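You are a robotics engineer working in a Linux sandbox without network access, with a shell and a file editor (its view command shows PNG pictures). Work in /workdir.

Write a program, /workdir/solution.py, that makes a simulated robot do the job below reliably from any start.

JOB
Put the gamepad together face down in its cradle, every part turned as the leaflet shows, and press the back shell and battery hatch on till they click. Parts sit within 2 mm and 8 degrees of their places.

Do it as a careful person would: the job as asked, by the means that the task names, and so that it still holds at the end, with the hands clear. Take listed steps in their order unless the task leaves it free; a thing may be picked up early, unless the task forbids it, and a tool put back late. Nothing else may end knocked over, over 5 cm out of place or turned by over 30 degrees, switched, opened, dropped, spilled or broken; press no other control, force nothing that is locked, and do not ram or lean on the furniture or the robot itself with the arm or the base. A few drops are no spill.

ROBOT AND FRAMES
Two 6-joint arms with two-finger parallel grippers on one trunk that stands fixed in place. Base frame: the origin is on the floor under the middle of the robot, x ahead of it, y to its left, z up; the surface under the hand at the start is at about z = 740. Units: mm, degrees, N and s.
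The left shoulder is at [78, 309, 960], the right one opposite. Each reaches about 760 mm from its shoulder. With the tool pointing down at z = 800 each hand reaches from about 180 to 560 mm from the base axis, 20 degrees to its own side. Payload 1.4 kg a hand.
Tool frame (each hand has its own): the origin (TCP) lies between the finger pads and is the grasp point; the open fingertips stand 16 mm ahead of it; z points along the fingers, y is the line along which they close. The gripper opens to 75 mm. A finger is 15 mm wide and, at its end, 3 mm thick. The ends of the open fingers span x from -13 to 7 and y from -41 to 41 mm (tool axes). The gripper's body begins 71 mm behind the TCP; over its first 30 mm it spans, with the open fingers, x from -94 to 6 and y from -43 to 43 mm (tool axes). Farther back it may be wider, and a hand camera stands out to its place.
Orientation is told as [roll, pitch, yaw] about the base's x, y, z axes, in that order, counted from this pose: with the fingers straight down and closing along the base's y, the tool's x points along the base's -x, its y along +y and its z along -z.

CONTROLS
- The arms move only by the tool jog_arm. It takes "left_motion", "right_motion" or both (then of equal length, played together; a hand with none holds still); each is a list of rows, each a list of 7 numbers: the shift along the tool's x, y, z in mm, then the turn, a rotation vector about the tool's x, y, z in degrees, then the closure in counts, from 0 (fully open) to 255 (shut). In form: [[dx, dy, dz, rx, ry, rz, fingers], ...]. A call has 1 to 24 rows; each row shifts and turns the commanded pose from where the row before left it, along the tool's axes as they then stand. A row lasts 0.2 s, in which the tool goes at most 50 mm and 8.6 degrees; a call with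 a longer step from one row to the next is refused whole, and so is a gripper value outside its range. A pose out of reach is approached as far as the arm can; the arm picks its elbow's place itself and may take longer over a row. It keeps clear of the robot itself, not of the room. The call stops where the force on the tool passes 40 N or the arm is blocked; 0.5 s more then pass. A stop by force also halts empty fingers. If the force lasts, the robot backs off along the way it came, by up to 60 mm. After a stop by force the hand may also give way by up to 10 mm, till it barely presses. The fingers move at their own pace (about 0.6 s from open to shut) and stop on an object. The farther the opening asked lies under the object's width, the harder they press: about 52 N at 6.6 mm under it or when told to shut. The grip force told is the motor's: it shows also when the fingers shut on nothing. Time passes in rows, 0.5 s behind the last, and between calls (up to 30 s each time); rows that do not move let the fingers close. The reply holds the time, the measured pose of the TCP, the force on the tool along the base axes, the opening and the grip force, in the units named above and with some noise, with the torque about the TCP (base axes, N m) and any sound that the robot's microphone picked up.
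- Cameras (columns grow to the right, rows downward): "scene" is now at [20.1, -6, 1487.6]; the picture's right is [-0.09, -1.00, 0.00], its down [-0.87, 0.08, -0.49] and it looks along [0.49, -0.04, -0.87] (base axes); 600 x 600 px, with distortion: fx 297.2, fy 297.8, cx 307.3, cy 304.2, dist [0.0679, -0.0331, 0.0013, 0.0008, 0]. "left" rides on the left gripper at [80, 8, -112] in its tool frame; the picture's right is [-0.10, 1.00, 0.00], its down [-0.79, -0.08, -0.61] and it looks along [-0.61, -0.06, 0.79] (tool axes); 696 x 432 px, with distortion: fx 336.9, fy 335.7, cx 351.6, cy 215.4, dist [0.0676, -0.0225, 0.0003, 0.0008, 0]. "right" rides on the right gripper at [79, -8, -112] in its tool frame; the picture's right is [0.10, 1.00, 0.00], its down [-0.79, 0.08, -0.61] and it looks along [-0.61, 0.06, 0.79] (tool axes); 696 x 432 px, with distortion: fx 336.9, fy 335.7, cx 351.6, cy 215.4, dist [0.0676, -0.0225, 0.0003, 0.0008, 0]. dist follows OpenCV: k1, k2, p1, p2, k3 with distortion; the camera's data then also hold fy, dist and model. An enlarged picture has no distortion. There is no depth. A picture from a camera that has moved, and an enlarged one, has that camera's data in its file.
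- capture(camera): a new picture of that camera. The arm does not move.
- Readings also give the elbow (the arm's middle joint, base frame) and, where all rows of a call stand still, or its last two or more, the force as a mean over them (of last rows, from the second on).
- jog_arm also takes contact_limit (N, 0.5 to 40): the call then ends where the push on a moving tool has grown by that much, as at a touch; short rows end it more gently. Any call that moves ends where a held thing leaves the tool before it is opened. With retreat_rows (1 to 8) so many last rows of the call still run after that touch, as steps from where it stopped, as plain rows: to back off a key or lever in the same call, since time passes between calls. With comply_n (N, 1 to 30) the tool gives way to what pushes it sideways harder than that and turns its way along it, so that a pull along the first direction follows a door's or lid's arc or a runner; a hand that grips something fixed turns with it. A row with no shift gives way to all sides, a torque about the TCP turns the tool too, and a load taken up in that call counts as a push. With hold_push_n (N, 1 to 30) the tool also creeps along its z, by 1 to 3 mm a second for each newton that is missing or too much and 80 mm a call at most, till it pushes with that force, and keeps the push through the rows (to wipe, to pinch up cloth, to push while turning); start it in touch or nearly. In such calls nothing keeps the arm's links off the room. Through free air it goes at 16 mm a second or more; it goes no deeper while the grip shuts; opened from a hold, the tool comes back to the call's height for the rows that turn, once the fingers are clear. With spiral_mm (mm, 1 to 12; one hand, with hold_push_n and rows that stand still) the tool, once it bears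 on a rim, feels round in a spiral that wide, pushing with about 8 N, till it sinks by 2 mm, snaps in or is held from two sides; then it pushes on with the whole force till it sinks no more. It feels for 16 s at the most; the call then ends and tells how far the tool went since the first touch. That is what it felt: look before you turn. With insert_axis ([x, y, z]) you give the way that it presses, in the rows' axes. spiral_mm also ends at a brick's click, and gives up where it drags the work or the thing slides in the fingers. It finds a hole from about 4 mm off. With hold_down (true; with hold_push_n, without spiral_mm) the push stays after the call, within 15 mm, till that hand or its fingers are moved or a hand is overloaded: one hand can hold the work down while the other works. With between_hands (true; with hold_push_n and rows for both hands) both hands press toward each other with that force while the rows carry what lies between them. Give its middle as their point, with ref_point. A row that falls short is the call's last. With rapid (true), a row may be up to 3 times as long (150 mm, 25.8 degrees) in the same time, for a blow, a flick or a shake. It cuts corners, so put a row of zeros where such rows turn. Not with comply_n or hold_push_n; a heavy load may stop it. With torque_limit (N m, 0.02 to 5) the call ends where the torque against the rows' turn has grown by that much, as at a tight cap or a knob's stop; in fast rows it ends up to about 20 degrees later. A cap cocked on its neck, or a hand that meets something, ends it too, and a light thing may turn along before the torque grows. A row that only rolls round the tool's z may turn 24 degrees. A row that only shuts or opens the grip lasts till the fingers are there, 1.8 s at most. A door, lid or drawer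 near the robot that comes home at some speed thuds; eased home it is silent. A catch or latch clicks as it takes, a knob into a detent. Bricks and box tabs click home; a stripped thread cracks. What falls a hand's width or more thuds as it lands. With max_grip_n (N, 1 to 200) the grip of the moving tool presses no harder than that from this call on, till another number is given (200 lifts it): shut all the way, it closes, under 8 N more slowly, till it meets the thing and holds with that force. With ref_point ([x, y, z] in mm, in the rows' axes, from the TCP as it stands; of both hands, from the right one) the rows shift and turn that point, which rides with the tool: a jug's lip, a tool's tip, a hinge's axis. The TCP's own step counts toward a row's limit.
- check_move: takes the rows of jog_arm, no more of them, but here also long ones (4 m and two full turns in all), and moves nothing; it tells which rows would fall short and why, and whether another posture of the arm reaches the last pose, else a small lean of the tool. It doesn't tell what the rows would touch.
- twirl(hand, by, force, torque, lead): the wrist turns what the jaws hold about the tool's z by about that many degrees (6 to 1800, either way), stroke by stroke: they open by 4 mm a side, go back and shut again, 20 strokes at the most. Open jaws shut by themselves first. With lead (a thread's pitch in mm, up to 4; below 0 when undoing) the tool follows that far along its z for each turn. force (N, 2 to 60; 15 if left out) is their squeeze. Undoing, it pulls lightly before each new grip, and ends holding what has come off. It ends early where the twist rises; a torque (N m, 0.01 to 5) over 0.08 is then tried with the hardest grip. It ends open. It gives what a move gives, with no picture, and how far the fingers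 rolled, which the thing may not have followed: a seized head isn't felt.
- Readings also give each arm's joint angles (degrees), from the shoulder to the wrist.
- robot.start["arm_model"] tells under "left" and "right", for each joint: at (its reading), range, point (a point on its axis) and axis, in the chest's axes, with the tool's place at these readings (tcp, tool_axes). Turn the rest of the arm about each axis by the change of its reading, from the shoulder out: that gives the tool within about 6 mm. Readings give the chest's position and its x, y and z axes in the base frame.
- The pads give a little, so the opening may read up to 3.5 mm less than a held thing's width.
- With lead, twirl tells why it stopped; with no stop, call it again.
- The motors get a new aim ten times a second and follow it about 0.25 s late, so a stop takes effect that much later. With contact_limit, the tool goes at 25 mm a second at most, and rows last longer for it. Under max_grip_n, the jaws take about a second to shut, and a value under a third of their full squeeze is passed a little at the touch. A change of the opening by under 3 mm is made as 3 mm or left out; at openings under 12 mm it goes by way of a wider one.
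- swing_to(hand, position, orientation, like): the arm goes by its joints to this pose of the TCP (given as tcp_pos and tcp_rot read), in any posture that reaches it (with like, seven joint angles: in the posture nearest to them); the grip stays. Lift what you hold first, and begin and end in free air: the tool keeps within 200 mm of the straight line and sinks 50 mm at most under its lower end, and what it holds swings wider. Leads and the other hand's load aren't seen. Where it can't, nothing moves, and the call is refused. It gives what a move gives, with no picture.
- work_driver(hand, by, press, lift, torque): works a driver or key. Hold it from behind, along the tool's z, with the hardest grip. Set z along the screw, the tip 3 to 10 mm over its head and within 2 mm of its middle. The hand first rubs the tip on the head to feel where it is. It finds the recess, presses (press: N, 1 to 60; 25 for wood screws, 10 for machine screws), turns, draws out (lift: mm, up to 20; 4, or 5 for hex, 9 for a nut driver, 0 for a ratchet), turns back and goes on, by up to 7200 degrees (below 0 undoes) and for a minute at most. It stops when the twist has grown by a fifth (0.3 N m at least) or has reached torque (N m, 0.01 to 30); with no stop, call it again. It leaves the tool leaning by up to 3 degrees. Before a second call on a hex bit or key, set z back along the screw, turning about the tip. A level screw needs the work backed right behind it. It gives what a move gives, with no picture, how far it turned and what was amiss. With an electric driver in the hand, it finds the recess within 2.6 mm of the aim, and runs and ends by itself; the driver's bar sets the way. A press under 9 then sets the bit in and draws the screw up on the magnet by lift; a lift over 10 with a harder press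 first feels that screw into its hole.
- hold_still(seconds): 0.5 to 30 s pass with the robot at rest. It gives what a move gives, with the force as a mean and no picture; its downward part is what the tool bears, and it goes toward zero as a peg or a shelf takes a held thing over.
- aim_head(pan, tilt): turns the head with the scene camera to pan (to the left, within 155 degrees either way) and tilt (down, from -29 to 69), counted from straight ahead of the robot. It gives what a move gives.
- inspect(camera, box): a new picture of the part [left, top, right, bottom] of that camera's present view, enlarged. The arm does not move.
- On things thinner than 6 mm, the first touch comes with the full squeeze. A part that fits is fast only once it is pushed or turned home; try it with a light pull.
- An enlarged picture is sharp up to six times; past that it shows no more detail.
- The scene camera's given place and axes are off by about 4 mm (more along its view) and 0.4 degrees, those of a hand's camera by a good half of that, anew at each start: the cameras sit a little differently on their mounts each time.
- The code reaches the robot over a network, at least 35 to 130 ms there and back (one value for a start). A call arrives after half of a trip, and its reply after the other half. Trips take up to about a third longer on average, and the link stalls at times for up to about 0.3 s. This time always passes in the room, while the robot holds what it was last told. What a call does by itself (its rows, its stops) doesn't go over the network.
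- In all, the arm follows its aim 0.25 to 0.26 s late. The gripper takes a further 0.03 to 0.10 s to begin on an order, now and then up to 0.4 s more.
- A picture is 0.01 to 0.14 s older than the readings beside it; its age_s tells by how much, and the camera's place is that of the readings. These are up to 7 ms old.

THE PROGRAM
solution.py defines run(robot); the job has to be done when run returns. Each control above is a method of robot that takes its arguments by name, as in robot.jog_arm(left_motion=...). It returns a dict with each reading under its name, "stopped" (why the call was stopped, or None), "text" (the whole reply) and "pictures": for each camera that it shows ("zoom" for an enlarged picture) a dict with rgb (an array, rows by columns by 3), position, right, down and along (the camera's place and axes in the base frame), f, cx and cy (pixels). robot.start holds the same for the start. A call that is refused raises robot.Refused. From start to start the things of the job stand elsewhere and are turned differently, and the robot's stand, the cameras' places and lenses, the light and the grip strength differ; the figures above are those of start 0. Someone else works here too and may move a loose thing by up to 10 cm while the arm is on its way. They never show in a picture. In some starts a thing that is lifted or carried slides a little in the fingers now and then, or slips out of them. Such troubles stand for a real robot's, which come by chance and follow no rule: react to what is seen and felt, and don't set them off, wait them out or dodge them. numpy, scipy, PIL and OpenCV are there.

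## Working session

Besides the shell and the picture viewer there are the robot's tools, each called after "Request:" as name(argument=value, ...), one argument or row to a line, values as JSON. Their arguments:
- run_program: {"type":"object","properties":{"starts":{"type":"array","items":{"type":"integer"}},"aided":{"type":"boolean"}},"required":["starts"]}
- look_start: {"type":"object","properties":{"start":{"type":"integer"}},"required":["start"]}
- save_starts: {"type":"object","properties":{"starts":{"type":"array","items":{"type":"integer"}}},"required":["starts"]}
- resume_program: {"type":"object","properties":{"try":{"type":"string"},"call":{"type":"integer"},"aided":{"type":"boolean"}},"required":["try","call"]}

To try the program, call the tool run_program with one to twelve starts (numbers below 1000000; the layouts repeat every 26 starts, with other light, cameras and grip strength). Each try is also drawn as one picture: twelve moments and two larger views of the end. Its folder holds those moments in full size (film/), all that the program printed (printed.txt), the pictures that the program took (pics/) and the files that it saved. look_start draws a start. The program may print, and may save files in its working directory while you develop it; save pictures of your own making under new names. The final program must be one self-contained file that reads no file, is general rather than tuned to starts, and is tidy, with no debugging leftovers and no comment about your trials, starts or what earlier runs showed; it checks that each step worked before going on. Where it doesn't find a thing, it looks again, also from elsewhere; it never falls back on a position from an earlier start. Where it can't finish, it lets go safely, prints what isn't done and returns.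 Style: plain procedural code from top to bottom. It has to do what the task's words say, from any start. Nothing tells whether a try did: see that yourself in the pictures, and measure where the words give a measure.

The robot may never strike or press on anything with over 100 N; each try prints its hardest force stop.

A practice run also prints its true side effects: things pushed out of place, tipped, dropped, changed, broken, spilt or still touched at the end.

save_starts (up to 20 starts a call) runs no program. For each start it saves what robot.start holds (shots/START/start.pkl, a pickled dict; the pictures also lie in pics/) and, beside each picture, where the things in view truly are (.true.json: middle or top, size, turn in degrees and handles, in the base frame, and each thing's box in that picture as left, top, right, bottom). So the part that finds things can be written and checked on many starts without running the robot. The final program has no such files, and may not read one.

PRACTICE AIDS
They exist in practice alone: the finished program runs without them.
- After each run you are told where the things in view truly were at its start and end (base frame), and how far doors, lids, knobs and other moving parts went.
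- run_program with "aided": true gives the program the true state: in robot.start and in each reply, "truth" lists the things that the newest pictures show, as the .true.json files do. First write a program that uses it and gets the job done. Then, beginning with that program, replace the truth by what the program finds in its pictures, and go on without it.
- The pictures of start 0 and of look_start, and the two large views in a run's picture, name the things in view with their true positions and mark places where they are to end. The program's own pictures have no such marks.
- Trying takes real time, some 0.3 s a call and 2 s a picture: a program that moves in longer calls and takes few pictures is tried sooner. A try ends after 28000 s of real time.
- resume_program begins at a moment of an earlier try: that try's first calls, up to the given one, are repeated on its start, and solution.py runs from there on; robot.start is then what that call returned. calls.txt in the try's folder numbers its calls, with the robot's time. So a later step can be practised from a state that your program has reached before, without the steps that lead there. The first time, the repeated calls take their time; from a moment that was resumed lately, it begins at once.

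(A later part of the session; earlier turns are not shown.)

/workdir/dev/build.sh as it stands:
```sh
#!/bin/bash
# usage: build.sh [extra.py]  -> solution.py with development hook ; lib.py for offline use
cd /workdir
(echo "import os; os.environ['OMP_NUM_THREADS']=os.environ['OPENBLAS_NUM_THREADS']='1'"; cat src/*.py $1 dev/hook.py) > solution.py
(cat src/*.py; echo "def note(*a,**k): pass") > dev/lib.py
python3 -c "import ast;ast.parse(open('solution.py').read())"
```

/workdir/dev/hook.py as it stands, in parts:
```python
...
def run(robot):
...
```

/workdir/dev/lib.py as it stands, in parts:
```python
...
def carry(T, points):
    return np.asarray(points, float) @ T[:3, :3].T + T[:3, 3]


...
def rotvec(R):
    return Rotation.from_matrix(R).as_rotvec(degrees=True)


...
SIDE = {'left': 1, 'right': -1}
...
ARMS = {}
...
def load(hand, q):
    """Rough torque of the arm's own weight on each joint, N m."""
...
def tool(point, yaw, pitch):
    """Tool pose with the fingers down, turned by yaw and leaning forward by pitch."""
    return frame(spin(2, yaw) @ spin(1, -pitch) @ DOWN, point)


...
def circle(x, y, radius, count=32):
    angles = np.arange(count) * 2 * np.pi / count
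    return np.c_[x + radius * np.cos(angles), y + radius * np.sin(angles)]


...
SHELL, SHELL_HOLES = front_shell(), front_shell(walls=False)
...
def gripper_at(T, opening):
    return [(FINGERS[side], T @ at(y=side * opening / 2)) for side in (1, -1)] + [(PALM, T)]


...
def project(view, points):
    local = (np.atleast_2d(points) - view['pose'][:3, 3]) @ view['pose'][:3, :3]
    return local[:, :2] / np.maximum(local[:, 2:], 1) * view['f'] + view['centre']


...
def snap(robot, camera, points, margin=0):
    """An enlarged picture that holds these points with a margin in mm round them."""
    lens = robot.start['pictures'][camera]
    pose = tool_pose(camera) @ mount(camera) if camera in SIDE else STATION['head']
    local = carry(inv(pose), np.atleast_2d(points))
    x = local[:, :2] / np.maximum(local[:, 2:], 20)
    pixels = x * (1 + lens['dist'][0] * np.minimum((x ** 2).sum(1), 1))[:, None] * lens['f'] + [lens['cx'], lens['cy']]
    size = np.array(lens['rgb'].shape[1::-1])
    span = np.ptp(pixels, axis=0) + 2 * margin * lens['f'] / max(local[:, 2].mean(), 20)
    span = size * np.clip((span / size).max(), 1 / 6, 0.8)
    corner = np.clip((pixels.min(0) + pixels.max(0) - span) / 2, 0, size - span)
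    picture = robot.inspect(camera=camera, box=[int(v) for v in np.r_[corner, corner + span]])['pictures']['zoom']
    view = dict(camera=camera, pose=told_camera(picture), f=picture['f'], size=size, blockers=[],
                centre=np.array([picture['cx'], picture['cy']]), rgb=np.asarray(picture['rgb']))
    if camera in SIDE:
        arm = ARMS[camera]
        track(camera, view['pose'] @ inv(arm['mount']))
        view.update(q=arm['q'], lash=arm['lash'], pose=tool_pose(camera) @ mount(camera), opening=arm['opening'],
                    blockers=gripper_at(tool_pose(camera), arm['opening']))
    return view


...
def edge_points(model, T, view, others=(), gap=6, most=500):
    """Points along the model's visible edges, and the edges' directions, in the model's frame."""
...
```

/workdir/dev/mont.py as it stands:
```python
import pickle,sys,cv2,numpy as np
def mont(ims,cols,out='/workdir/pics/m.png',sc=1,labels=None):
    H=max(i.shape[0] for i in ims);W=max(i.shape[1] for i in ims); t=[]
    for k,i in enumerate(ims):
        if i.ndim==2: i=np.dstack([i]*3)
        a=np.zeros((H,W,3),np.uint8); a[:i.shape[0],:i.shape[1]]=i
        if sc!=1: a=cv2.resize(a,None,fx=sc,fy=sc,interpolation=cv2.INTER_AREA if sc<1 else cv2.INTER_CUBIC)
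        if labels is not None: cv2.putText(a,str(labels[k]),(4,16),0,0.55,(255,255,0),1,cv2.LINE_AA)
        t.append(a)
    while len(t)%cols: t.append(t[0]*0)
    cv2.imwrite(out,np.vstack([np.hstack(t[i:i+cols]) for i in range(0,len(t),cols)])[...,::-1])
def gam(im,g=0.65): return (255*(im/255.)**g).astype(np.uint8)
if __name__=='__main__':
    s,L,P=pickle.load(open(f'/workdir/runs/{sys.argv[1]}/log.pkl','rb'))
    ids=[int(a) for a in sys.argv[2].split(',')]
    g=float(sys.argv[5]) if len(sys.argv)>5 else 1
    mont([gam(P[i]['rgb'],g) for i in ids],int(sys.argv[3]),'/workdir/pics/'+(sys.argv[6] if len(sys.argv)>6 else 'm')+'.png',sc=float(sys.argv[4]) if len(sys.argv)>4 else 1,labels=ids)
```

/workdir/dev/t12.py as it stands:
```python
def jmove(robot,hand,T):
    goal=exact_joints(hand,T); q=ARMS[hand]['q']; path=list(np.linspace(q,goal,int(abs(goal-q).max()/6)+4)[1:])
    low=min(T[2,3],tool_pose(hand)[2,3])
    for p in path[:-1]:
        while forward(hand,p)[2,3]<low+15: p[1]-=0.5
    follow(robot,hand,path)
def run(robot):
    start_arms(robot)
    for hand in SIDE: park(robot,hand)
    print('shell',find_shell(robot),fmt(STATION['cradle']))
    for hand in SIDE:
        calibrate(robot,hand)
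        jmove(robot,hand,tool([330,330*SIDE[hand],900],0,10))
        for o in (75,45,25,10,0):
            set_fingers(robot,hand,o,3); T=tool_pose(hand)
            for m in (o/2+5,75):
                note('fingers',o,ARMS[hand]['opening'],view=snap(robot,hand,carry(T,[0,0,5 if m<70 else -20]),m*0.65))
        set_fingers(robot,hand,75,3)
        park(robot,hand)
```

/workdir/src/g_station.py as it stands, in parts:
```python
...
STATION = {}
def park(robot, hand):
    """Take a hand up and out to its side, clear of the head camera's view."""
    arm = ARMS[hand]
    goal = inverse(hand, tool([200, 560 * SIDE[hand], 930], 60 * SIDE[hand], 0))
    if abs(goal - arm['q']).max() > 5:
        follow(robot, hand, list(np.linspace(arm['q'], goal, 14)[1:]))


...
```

Request:
run_program(
  starts=[0,2],
)

```text
start 0: the program ran to its end; ended at 96 s after 76 calls; force stops 0; side effects: none; picture: runs/012_start0/film.png
truly, at the start (base frame, mm): pad button middle [373.0, 71.0, 757.0], turned -142.0 degrees; pad button middle [369.0, 248.0, 757.0], turned 126.0 degrees; pad button middle [615.0, 226.0, 757.0], turned 110.0 degrees; home button middle [534.0, -22.0, 757.0], turned 8.0 degrees; pad button middle [505.0, 213.0, 757.0], turned -83.0 degrees; large contact pad middle [550.0, 195.0, 759.0], turned -82.0 degrees; shoulder button middle [637.0, 255.0, 756.0], turned -3.0 degrees; rumble motor middle [397.0, -165.0, 758.0], turned -80.0 degrees; menu button middle [434.0, 247.0, 757.0], turned 6.0 degrees; large contact pad middle [550.0, 125.0, 759.0], turned -102.0 degrees; shoulder button middle [603.0, 88.0, 756.0], turned 79.0 degrees; rumble motor middle [377.0, -230.0, 758.0], turned -138.0 degrees; direction pad middle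 [510.0, 254.0, 757.0], turned 42.0 degrees; small contact pad middle [615.0, 165.0, 759.0], turned -98.0 degrees; gamepad circuit board middle [600.0, -65.0, 760.0], turned -86.0 degrees; penlight cell middle [444.0, -201.0, 760.0], turned 96.0 degrees
truly, at the end (base frame, mm): pad button middle [373.0, 71.0, 757.0], turned -142.0 degrees; pad button middle [369.0, 248.0, 757.0], turned 126.0 degrees; pad button middle [615.0, 226.0, 757.0], turned 110.0 degrees; home button middle [534.0, -22.0, 757.0], turned 8.0 degrees; pad button middle [505.0, 213.0, 757.0], turned -83.0 degrees; large contact pad middle [550.0, 195.0, 759.0], turned -82.0 degrees; shoulder button middle [637.0, 255.0, 756.0], turned -3.0 degrees; rumble motor middle [397.0, -165.0, 758.0], turned -80.0 degrees; menu button middle [434.0, 247.0, 757.0], turned 6.0 degrees; large contact pad middle [550.0, 125.0, 759.0], turned -102.0 degrees; shoulder button middle [603.0, 88.0, 756.0], turned 79.0 degrees; rumble motor middle [377.0, -230.0, 758.0], turned -138.0 degrees; direction pad middle [510.0, 254.0, 757.0], turned 42.0 degrees; small contact pad middle [615.0, 165.0, 759.0], turned -98.0 degrees; gamepad circuit board middle [600.0, -65.0, 760.0], turned -86.0 degrees; penlight cell middle [444.0, -201.0, 760.0], turned 96.0 degrees
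0.73 off=[-2.46 1.26 -1.73 0.21 0.1 0]
c18 calibration left #8 support=0.67 off=[-1.72 0.27 -1.42 -0.55 0.25 -0.29]
c20 calibration left #9 support=0.68 off=[1.34 -2.16 1.2 -0.07 -0.11 -0.15]
c22 calibration left #10 support=0.72 off=[-0.41 1.45 0.75 0.02 -0.13 0.24]
c22 calibrated left correction=[-0.03 0.77 -1.06 2.81 -1 3.32 0.15 0.03 0.05 0.04 0.03 -0.01 0 0 -0 0.22 -0.05 0 6.25 -0.26 -1.49 -1.9 -0.21 2.03 0.04 -0.07 0.03] rms=[1.6 2.55 1.42 0.72 0.59 1.3]
c25 fingers 75 75.00 #11
c26 fingers 75 75.00 #12
c28 fingers 45 45.00 #13
c29 fingers 45 45.00 #14
c31 fingers 25 25.00 #15
c32 fingers 25 25.00 #16
c34 fingers 10 10.00 #17
c35 fingers 10 10.00 #18
c37 fingers 0 0.00 #19
c38 fingers 0 0.00 #20
c42 calibration right #21 support=0.59 off=[11.04 4.86 2.09 0.13 -2.87 -1.97]
c44 calibration right #22 support=0.58 off=[-2.05 5.72 1.45 0.08 -0.54 0.68]
c46 calibration right #23 support=0.53 off=[7.17 2.47 -0.22 1.28 2.03 -0.05]
c48 calibration right #24 support=0.60 off=[0.91 1.23 1.2 -0.75 -0.08 -0.88]
c50 calibration right #25 support=0.60 off=[-0.11 2.49 -1.06 0.47 0.25 -0.09]
c52 calibration right #26 support=0.61 off=[-1.43 1.4 -1.88 0.31 -0.08 0.11]
c54 calibration right #27 support=0.61 off=[0.4 -0.15 -0.33 0.21 -0.17 0.45]
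c56 calibration right #28 support=0.52 off=[-0.49 0.8 -0.71 0.77 1.59 0.51]
c58 calibration right #29 support=0.61 off=[-0.56 1.56 0.39 0.27 -0.06 -0.12]
c58 calibrated right correction=[-1.04 -0.59 1.24 1.34 -1.58 -2.51 0.18 0.11 -0.01 0.04 0.1 0.21 0 0.04 0 -0.18 0.11 0 4.56 0.85 1.14 1.63 1.97 -0.98 -0.28 0.11 -0.06] rms=[1.22 2.83 1.48 1.88 4.03 2.33]
c61 fingers 75 75.00 #30
c62 fingers 75 75.00 #31
c64 fingers 45 45.00 #32
c65 fingers 45 45.00 #33
c67 fingers 25 25.00 #34
c68 fingers 25 25.00 #35
c70 fingers 10 10.00 #36
c71 fingers 10 10.00 #37
c73 fingers 0 0.00 #38
c74 fingers 0 0.00 #39
STOPPED stopped in row 14 (right hand): the arm was blocked (forearm on something outside); the commanded pose is now the measured one
Traceback (most recent call last):
  File "solution.py", line 777, in run
    try: _run(robot)
         ~~~~^^^^^^^
  File "solution.py", line 739, in run
    park(robot,hand)
    ~~~~^^^^^^^^^^^^
  File "solution.py", line 629, in park
    follow(robot, hand, list(np.linspace(arm['q'], goal, 14)[1:]))
    ~~~~~~^^^^^^^^^^^^^^^^^^^^^^^^^^^^^^^^^^^^^^^^^^^^^^^^^^^^^^^^
  File "solution.py", line 260, in follow
    raise Failure('the arm was stopped')
<run_path>.Failure: the arm was stopped
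real 113 cpu 7

start 2: the program ran to its end; ended at 7 s after 2 calls; force stops 0; side effects: none; picture: runs/012_start2/film.png
truly, at the start (base frame, mm): pad button middle [243.0, 246.0, 747.0], turned 119.0 degrees; pad button middle [282.0, 138.0, 757.0], turned 91.0 degrees; pad button middle [406.0, 256.0, 757.0], turned -1.0 degrees; home button middle [464.0, 154.0, 757.0], turned 130.0 degrees; pad button middle [430.0, 122.0, 757.0], turned 1.0 degrees; menu button middle [312.0, 352.0, 757.0], turned 51.0 degrees; large contact pad middle [450.0, 295.0, 759.0], turned -82.0 degrees; shoulder button middle [442.0, 26.0, 756.0], turned 80.0 degrees; rumble motor middle [273.0, -152.0, 758.0], turned 5.0 degrees; menu button middle [457.0, 351.0, 757.0], turned -67.0 degrees; large contact pad middle [450.0, 225.0, 759.0], turned -102.0 degrees; shoulder button middle [495.0, 204.0, 756.0], turned 83.0 degrees; rumble motor middle [472.0, -148.0, 758.0], turned 105.0 degrees; direction pad middle [395.0, 338.0, 757.0], turned 22.0 degrees; small contact pad middle [515.0, 265.0, 759.0], turned -98.0 degrees; gamepad circuit board middle [500.0, 35.0, 760.0], turned -86.0 degrees
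truly, at the end (base frame, mm): pad button middle [243.0, 246.0, 747.0], turned 119.0 degrees; pad button middle [282.0, 138.0, 757.0], turned 91.0 degrees; pad button middle [406.0, 256.0, 757.0], turned -1.0 degrees; home button middle [464.0, 154.0, 757.0], turned 130.0 degrees; pad button middle [430.0, 122.0, 757.0], turned 1.0 degrees; menu button middle [312.0, 352.0, 757.0], turned 51.0 degrees; large contact pad middle [450.0, 295.0, 759.0], turned -82.0 degrees; shoulder button middle [442.0, 26.0, 756.0], turned 80.0 degrees; rumble motor middle [273.0, -152.0, 758.0], turned 5.0 degrees; menu button middle [457.0, 351.0, 757.0], turned -67.0 degrees; large contact pad middle [450.0, 225.0, 759.0], turned -102.0 degrees; shoulder button middle [495.0, 204.0, 756.0], turned 83.0 degrees; rumble motor middle [472.0, -148.0, 758.0], turned 105.0 degrees; direction pad middle [395.0, 338.0, 757.0], turned 22.0 degrees; small contact pad middle [515.0, 265.0, 759.0], turned -98.0 degrees; gamepad circuit board middle [500.0, 35.0, 760.0], turned -86.0 degrees
STOPPED stopped in row 13 (right hand): the arm was blocked (forearm on something outside); the commanded pose is now the measured one
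Traceback (most recent call last):
  File "solution.py", line 777, in run
    try: _run(robot)
         ~~~~^^^^^^^
  File "solution.py", line 729, in run
    for hand in SIDE: park(robot,hand)
                      ~~~~^^^^^^^^^^^^
  File "solution.py", line 629, in park
    follow(robot, hand, list(np.linspace(arm['q'], goal, 14)[1:]))
    ~~~~~~^^^^^^^^^^^^^^^^^^^^^^^^^^^^^^^^^^^^^^^^^^^^^^^^^^^^^^^^
  File "solution.py", line 260, in follow
    raise Failure('the arm was stopped')
<run_path>.Failure: the arm was stopped
real 6 cpu 1
```

```bash
cd /workdir; cat runs/012_start*/printed.txt | grep -v fingers; ls runs/012_start0/pics | head -20
```

```text
shell 0.6383178803175065 [471.7 -30.29 760 0 0 -0.28]
c6 calibration left #2 support=0.67 off=[-1 -9.31 5.26 -2.75 -0.85 3.17]
c8 calibration left #3 support=0.68 off=[-0.11 -3.78 0.77 -0.09 0.05 -0.11]
c10 calibration left #4 support=0.68 off=[-5.07 0.7 1.11 0.02 -0.16 -0.13]
c12 calibration left #5 support=0.69 off=[6.32 -3.92 4.42 -0.11 -0.25 0.28]
c14 calibration left #6 support=0.71 off=[-0.68 -0.62 0.86 0.15 -0.07 0.26]
c16 calibration left #7 support=0.73 off=[-2.46 1.26 -1.73 0.21 0.1 0]
c18 calibration left #8 support=0.67 off=[-1.72 0.27 -1.42 -0.55 0.25 -0.29]
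c20 calibration left #9 support=0.68 off=[1.34 -2.16 1.2 -0.07 -0.11 -0.15]
c22 calibration left #10 support=0.72 off=[-0.41 1.45 0.75 0.02 -0.13 0.24]
c22 calibrated left correction=[-0.03 0.77 -1.06 2.81 -1 3.32 0.15 0.03 0.05 0.04 0.03 -0.01 0 0 -0 0.22 -0.05 0 6.25 -0.26 -1.49 -1.9 -0.21 2.03 0.04 -0.07 0.03] rms=[1.6 2.55 1.42 0.72 0.59 1.3]
c42 calibration right #21 support=0.59 off=[11.04 4.86 2.09 0.13 -2.87 -1.97]
c44 calibration right #22 support=0.58 off=[-2.05 5.72 1.45 0.08 -0.54 0.68]
c46 calibration right #23 support=0.53 off=[7.17 2.47 -0.22 1.28 2.03 -0.05]
c48 calibration right #24 support=0.60 off=[0.91 1.23 1.2 -0.75 -0.08 -0.88]
c50 calibration right #25 support=0.60 off=[-0.11 2.49 -1.06 0.47 0.25 -0.09]
c52 calibration right #26 support=0.61 off=[-1.43 1.4 -1.88 0.31 -0.08 0.11]
c54 calibration right #27 support=0.61 off=[0.4 -0.15 -0.33 0.21 -0.17 0.45]
c56 calibration right #28 support=0.52 off=[-0.49 0.8 -0.71 0.77 1.59 0.51]
c58 calibration right #29 support=0.61 off=[-0.56 1.56 0.39 0.27 -0.06 -0.12]
c58 calibrated right correction=[-1.04 -0.59 1.24 1.34 -1.58 -2.51 0.18 0.11 -0.01 0.04 0.1 0.21 0 0.04 0 -0.18 0.11 0 4.56 0.85 1.14 1.63 1.97 -0.98 -0.28 0.11 -0.06] rms=[1.22 2.83 1.48 1.88 4.03 2.33]
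STOPPED stopped in row 14 (right hand): the arm was blocked (forearm on something outside); the commanded pose is now the measured one
Traceback (most recent call last):
  File "solution.py", line 777, in run
    try: _run(robot)
         ~~~~^^^^^^^
  File "solution.py", line 739, in run
    park(robot,hand)
    ~~~~^^^^^^^^^^^^
  File "solution.py", line 629, in park
    follow(robot, hand, list(np.linspace(arm['q'], goal, 14)[1:]))
    ~~~~~~^^^^^^^^^^^^^^^^^^^^^^^^^^^^^^^^^^^^^^^^^^^^^^^^^^^^^^^^
  File "solution.py", line 260, in follow
    raise Failure('the arm was stopped')
<run_path>.Failure: the arm was stopped
real 113 cpu 7
STOPPED stopped in row 13 (right hand): the arm was blocked (forearm on something outside); the commanded pose is now the measured one
Traceback (most recent call last):
  File "solution.py", line 777, in run
    try: _run(robot)
         ~~~~^^^^^^^
  File "solution.py", line 729, in run
    for hand in SIDE: park(robot,hand)
                      ~~~~^^^^^^^^^^^^
  File "solution.py", line 629, in park
    follow(robot, hand, list(np.linspace(arm['q'], goal, 14)[1:]))
    ~~~~~~^^^^^^^^^^^^^^^^^^^^^^^^^^^^^^^^^^^^^^^^^^^^^^^^^^^^^^^^
  File "solution.py", line 260, in follow
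    raise Failure('the arm was stopped')
<run_path>.Failure: the arm was stopped
real 6 cpu 1
000_left.json
000_left.png
000_right.json
000_right.png
000_scene.json
000_scene.png
004_zoom.json
004_zoom.png
005_zoom.json
005_zoom.png
008_zoom.json
008_zoom.png
010_zoom.json
010_zoom.png
013_zoom.json
013_zoom.png
015_zoom.json
015_zoom.png
018_zoom.json
018_zoom.png
```

```bash
cd /workdir/dev; export OMP_NUM_THREADS=1 OPENBLAS_NUM_THREADS=1; ls ../runs/012_start2/film; cat > t.py <<'EOF'
from util import *
import pickle
ims=[]
for s in range(13):
    st=pickle.load(open(f'../shots/{s}/start.pkl','rb')); print(s,st['left_tcp_pos'],st['right_tcp_pos'],st['left_tcp_rot'],st['right_tcp_rot'])
for s in (0,2,8,9,10,4):
    ims.append(cv2.imread(f'../runs/004_start{s}/pics/002_scene.png' if s else '../runs/003_start0/pics/002_scene.png')[...,::-1])
mont(ims,3,sc=0.85,labels=(0,2,8,9,10,4))
EOF
python3 t.py
```

```text
00_0s.png
01_0s.png
02_0s.png
03_6s.png
04_6s.png
05_6s.png
06_6s.png
07_6s.png
08_6s.png
09_7s.png
10_7s.png
11_7s.png
0 [280.7, 435.8, 966.5] [293.9, -156.0, 968.6] [0.3, 1.2, 0.5] [0.5, 0.4, 0.4]
1 [289.8, 421.8, 966.1] [345.0, -272.7, 969.2] [0.6, 0.5, 0.7] [0.7, 0.0, 0.2]
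2 [295.3, 155.7, 1025.3] [315.7, -100.1, 969.8] [-0.5, 0.1, -0.3] [0.7, 0.3, 0.8]
3 [277.7, 438.8, 966.8] [344.9, -194.1, 968.6] [-0.1, 1.2, 0.5] [-0.5, -0.2, 0.5]
4 [304.0, 384.4, 968.4] [292.4, -321.4, 968.3] [0.2, 1.0, 0.7] [0.4, -0.1, 0.9]
5 [346.2, 191.8, 969.1] [315.9, -103.9, 969.4] [0.2, -0.3, -0.4] [-0.1, -0.1, 0.8]
6 [276.9, 445.3, 1024.1] [302.2, -135.7, 1004.1] [0.1, -0.3, 0.7] [0.6, 0.4, 0.5]
7 [295.6, 404.4, 966.9] [338.3, -295.2, 969.0] [0.3, 1.0, 0.7] [0.6, 0.0, 0.2]
8 [244.1, 486.3, 1027.0] [261.1, -66.3, 967.7] [0.5, 0.2, 0.6] [0.3, 0.6, 1.0]
9 [340.0, 202.2, 969.6] [315.2, -106.7, 969.2] [0.3, -0.2, -0.3] [-0.2, -0.1, 0.7]
10 [269.3, 457.6, 991.6] [309.6, -119.0, 969.5] [0.0, 0.2, 0.6] [0.7, 0.3, 0.6]
11 [295.4, 409.1, 965.2] [326.0, -220.4, 968.7] [0.3, 0.9, 0.7] [0.5, 0.3, 0.4]
12 [257.7, 466.1, 965.8] [257.1, -81.9, 1010.6] [0.0, 1.0, 0.8] [0.4, 0.6, 0.8]
```

View /workdir/pics/m.png

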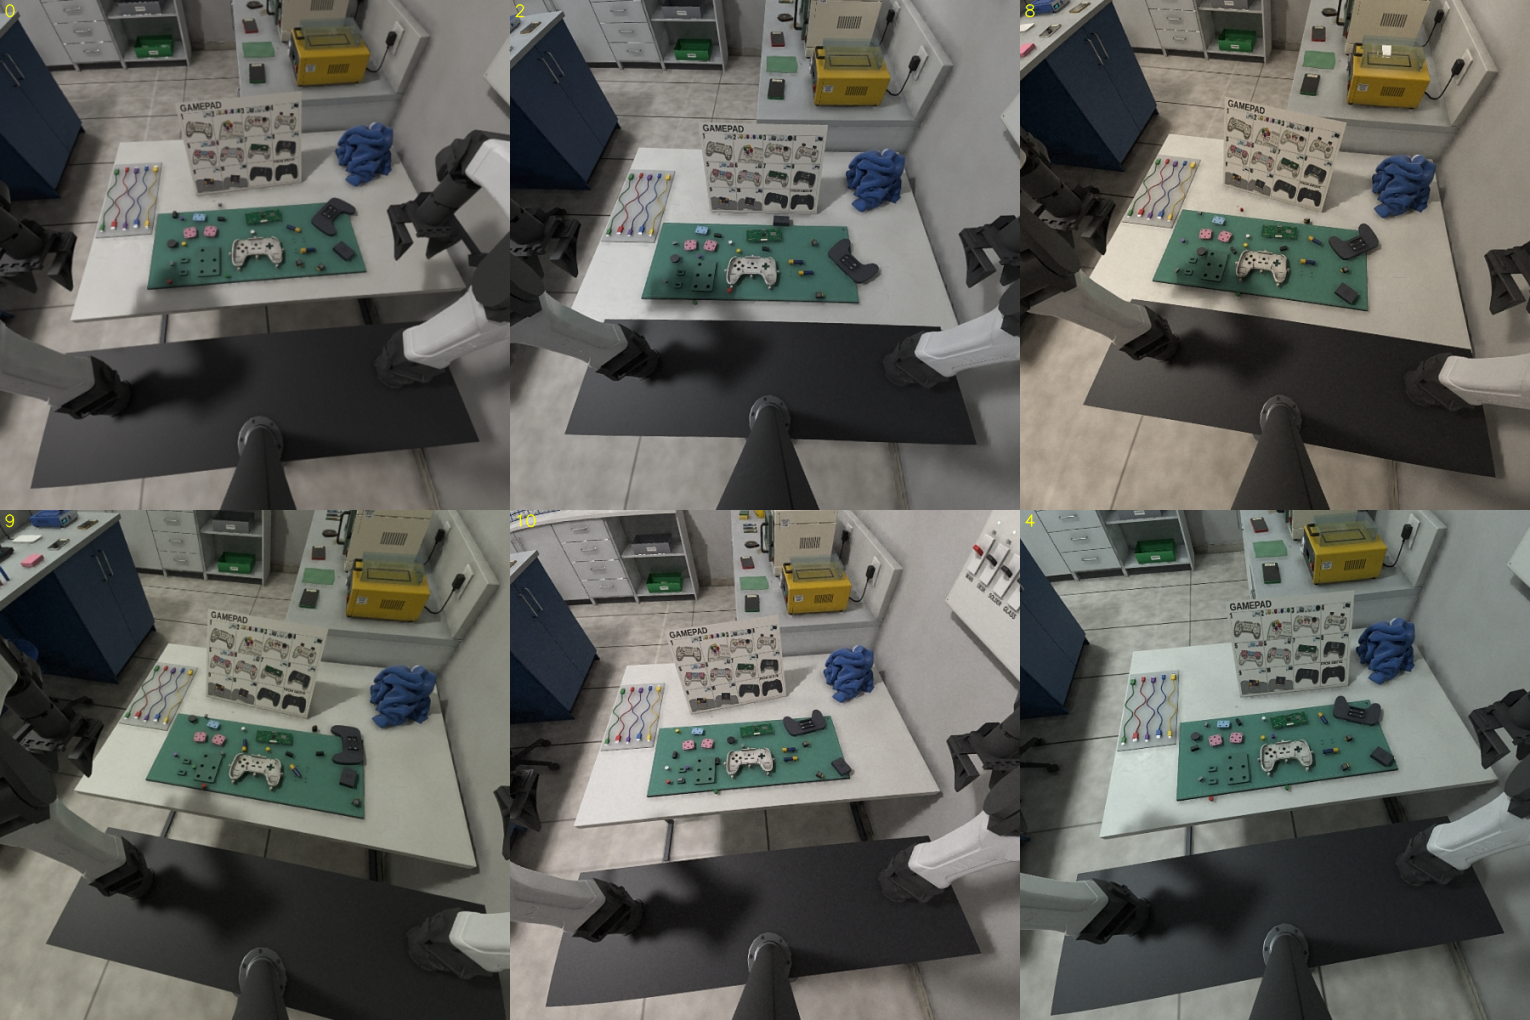

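View /workdir/runs/012_start2/film.png

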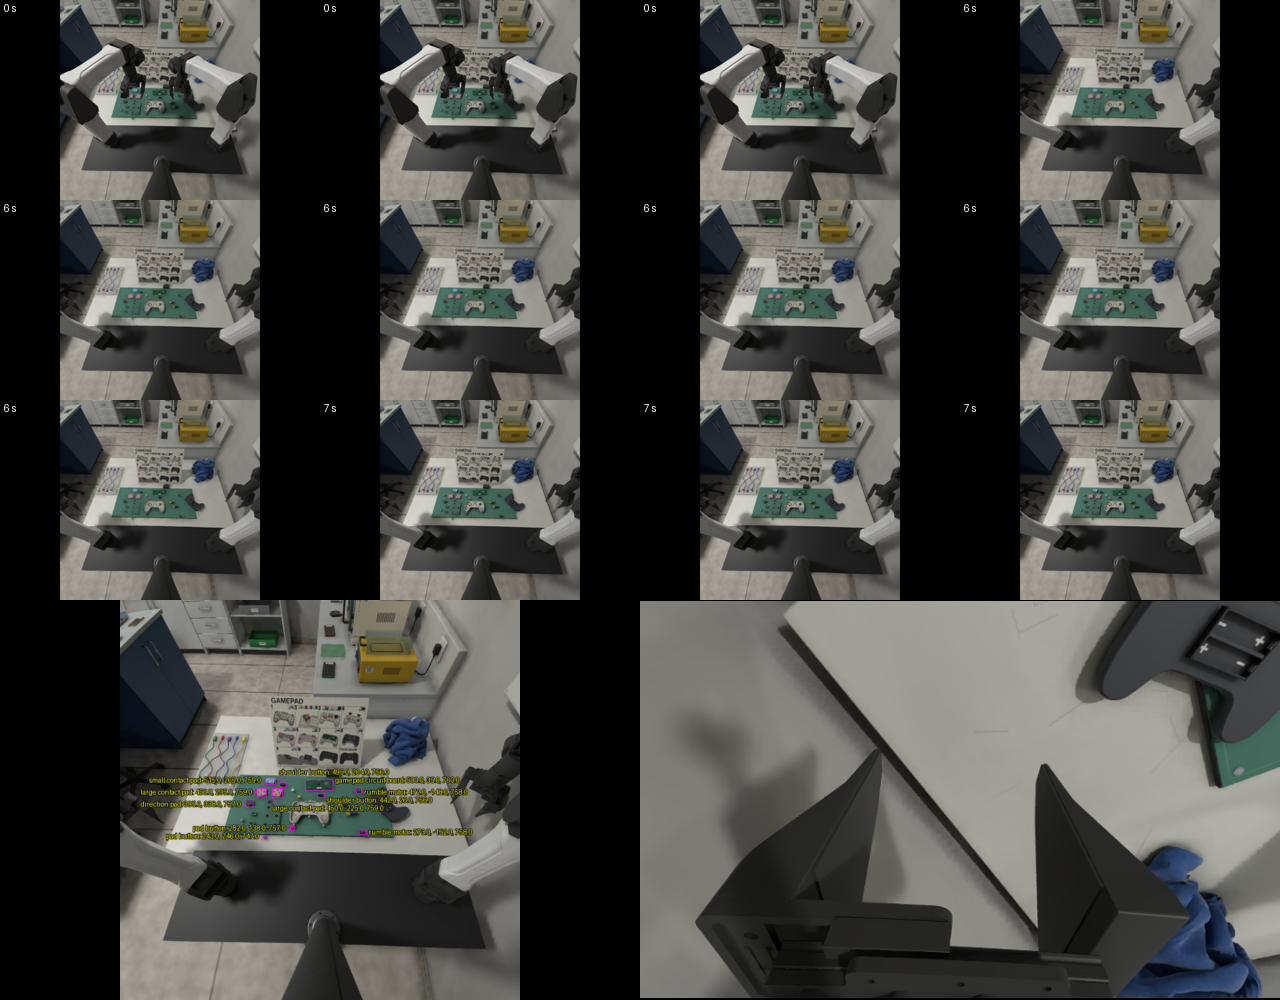

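```bash
cd /workdir
python3 - <<'EOF'
import re
s=open('src/g_station.py').read()
s=s.replace("tool([200, 560 * SIDE[hand], 930], 60 * SIDE[hand], 0)","tool([250, 350 * SIDE[hand], 1000], 10 * SIDE[hand], 10)")
open('src/g_station.py','w').write(s)
EOF
dev/build.sh dev/t12.py; cat > dev/off.py <<'EOF'
import os; os.environ['OMP_NUM_THREADS']=os.environ['OPENBLAS_NUM_THREADS']='1'
import lib, pickle, glob, json, sys, time
from lib import *
from mont import mont, gam
np.set_printoptions(precision=2,suppress=True,linewidth=220)
def rundir(run): return run if run.startswith('/') else glob.glob(f'/workdir/runs/{run}*')[0]
class Log:
    def __init__(s,run):
        s.dir=rundir(run); s.d=pickle.load(open(s.dir+'/log.pkl','rb')); s.views=s.d['views']; s.notes=s.d['notes']
    def __getitem__(s,n):
        v=dict(s.views[n]); v['rgb']=cv2.imread(f"{s.dir}/pics/{v['call']:03d}_zoom.png")[...,::-1].copy()
        v['blockers']=gripper_at(v['tool'],v['opening']) if 'tool' in v else []
        return v
    def items(s,n):
        M={'shell':SHELL,'holes':SHELL_HOLES,**{k:v['model'] for k,v in getattr(lib,'KINDS',{}).items()}}
        return [(M[name],T) for m,w,its in s.notes if m==n for name,T in its if name in M]
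    def restore(s):
        for h,a in s.d['arms'].items(): ARMS[h]=dict(a,held=None)
        STATION.update(s.d['station'])
def draw(view,items,g=0.7,others=(),im=None):
    im=gam(view['rgb'],g) if im is None else im; cols=[(255,0,0),(0,255,255),(255,255,0),(255,0,255)]
    for k,(M,T) in enumerate(items):
        P,D=edge_points(M,T,view,others,gap=4,most=1200)
        if len(P):
            for u,v in project(view,carry(T,P)): cv2.circle(im,(int(round(u*16)),int(round(v*16))),8,cols[k%4],-1,cv2.LINE_AA,4)
    return im
def p6(T): return np.r_[T[:3,3],rotvec(T[:3,:3])]
if __name__=='__main__':
    L=Log(sys.argv[1]); ids=[]
    for a in sys.argv[2].split(','): ids+=list(range(int(a.split('-')[0]),int(a.split('-')[-1])+1))
    cols=int(sys.argv[3]) if len(sys.argv)>3 else 3; sc=float(sys.argv[4]) if len(sys.argv)>4 else 0.66
    mont([draw(L[i],L.items(i) if len(sys.argv)<=5 else []) for i in ids],cols,sc=sc,labels=ids)
EOF
cd dev; python3 off.py 012_start0 21-29 3 0.7; python3 - <<'EOF'
from off import *
L=Log('012_start0')
mont([draw(dict(L[i],blockers=[]),L[i]['blockers'],0.5) for i in (11,12,15,16,19,36)],2,'/workdir/pics/m2.png')
EOF
```

```text
[ WARN:0@0.735] global loadsave.cpp:275 findDecoder imread_('/workdir/runs/012_start0/pics/046_zoom.png'): can't open/read file: check file path/integrity
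Traceback (most recent call last):
  File "/workdir/dev/off.py", line 32, in <module>
    mont([draw(L[i],L.items(i) if len(sys.argv)<=5 else []) for i in ids],cols,sc=sc,labels=ids)
               ~^^^
  File "/workdir/dev/off.py", line 11, in __getitem__
    v=dict(s.views[n]); v['rgb']=cv2.imread(f"{s.dir}/pics/{v['call']:03d}_zoom.png")[...,::-1].copy()
                                 ~~~~~~~~~~~~~~~~~~~~~~~~~~~~~~~~~~~~~~~~~~~~~~~~~~~~^^^^^^^^^^
TypeError: 'NoneType' object is not subscriptable
[ WARN:0@0.420] global loadsave.cpp:275 findDecoder imread_('/workdir/runs/012_start0/pics/026_zoom.png'): can't open/read file: check file path/integrity
Traceback (most recent call last):
  File "<stdin>", line 3, in <module>
  File "/workdir/dev/off.py", line 11, in __getitem__
    v=dict(s.views[n]); v['rgb']=cv2.imread(f"{s.dir}/pics/{v['call']:03d}_zoom.png")[...,::-1].copy()
                                 ~~~~~~~~~~~~~~~~~~~~~~~~~~~~~~~~~~~~~~~~~~~~~~~~~~~~^^^^^^^^^^
TypeError: 'NoneType' object is not subscriptable
```

View /workdir/pics/m.png

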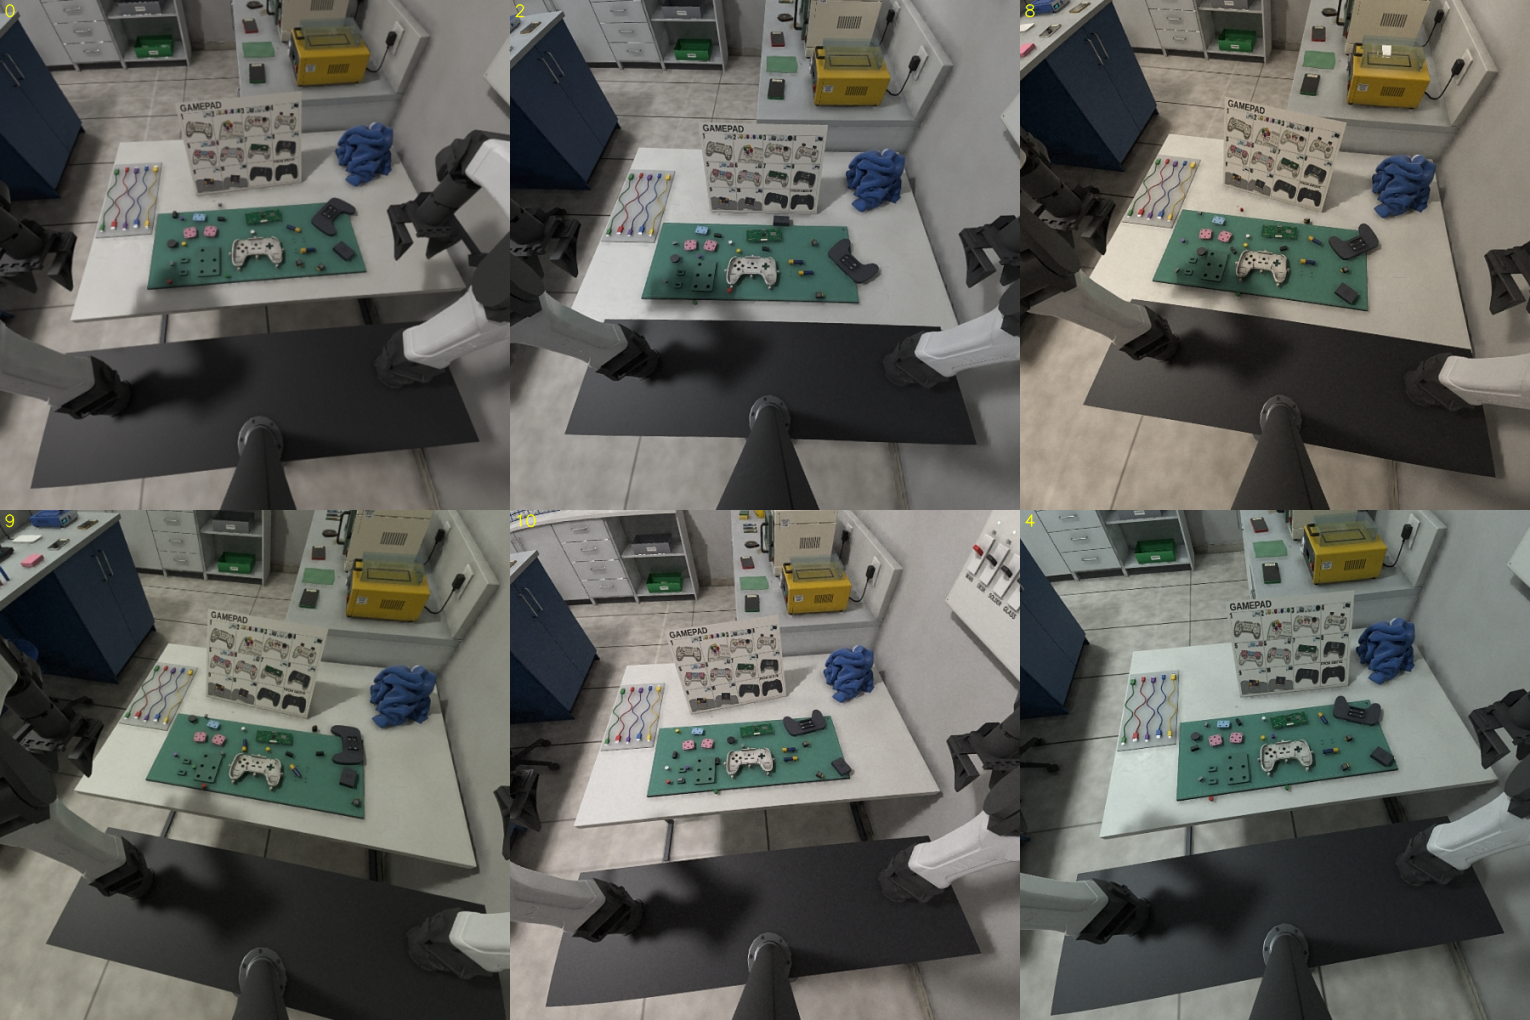

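View /workdir/pics/m2.png

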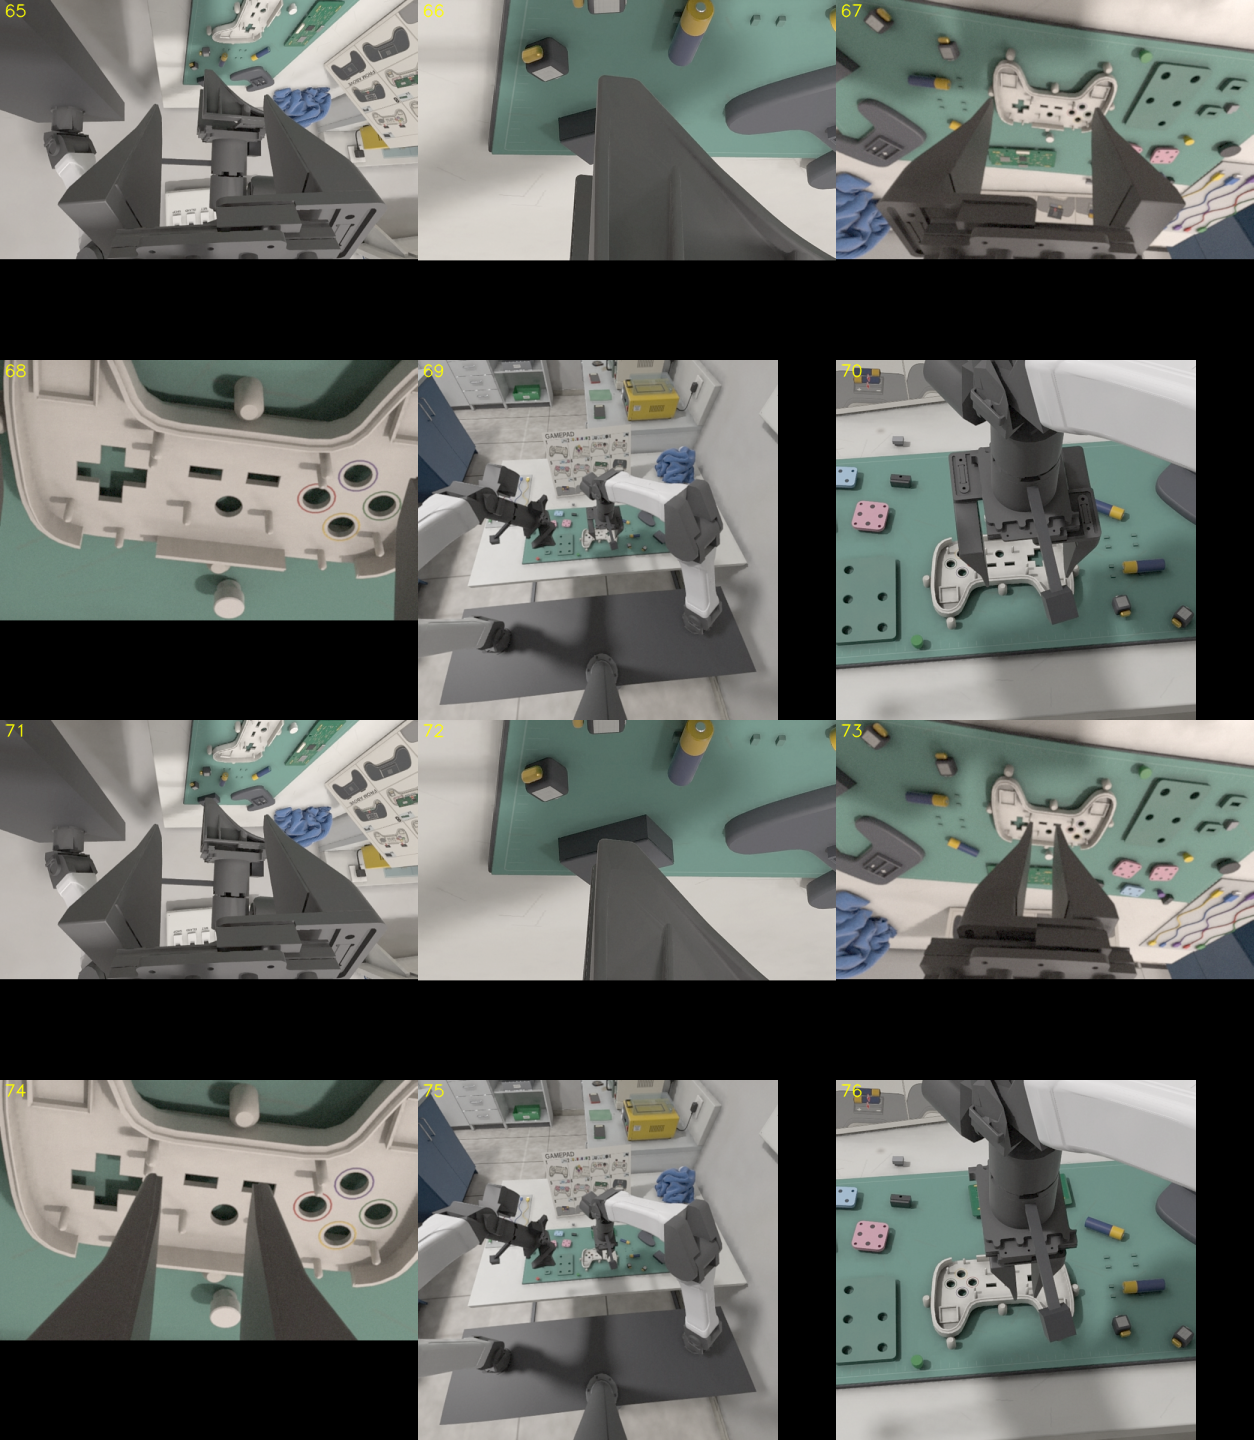

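```bash
cd /workdir/dev; rm -f ../pics/m*.png; python3 - <<'EOF'
s=open('off.py').read()
s=s.replace("""cv2.imread(f"{s.dir}/pics/{v['call']:03d}_zoom.png")""","cv2.imread(s.files[n])")
s=s.replace("s.notes=s.d['notes']","s.notes=s.d['notes']; s.files=sorted(glob.glob(s.dir+'/pics/*_zoom.png'),key=lambda f:int(os.path.basename(f).split('_')[0]))")
s=s.replace("def rundir","for f in glob.glob('/workdir/pics/m*.png'): os.remove(f) if time.time()-os.path.getmtime(f)>45 else 0\ndef rundir")
open('off.py','w').write(s)
EOF
python3 off.py 012_start0 21-29 3 0.7; python3 - <<'EOF'
from off import *
L=Log('012_start0'); print(len(L.files),len(L.views))
mont([draw(dict(L[i],blockers=[]),L[i]['blockers'],0.5) for i in (11,12,15,16,19,36)],2,'/workdir/pics/m2.png')
EOF
```

```text
40 40
```

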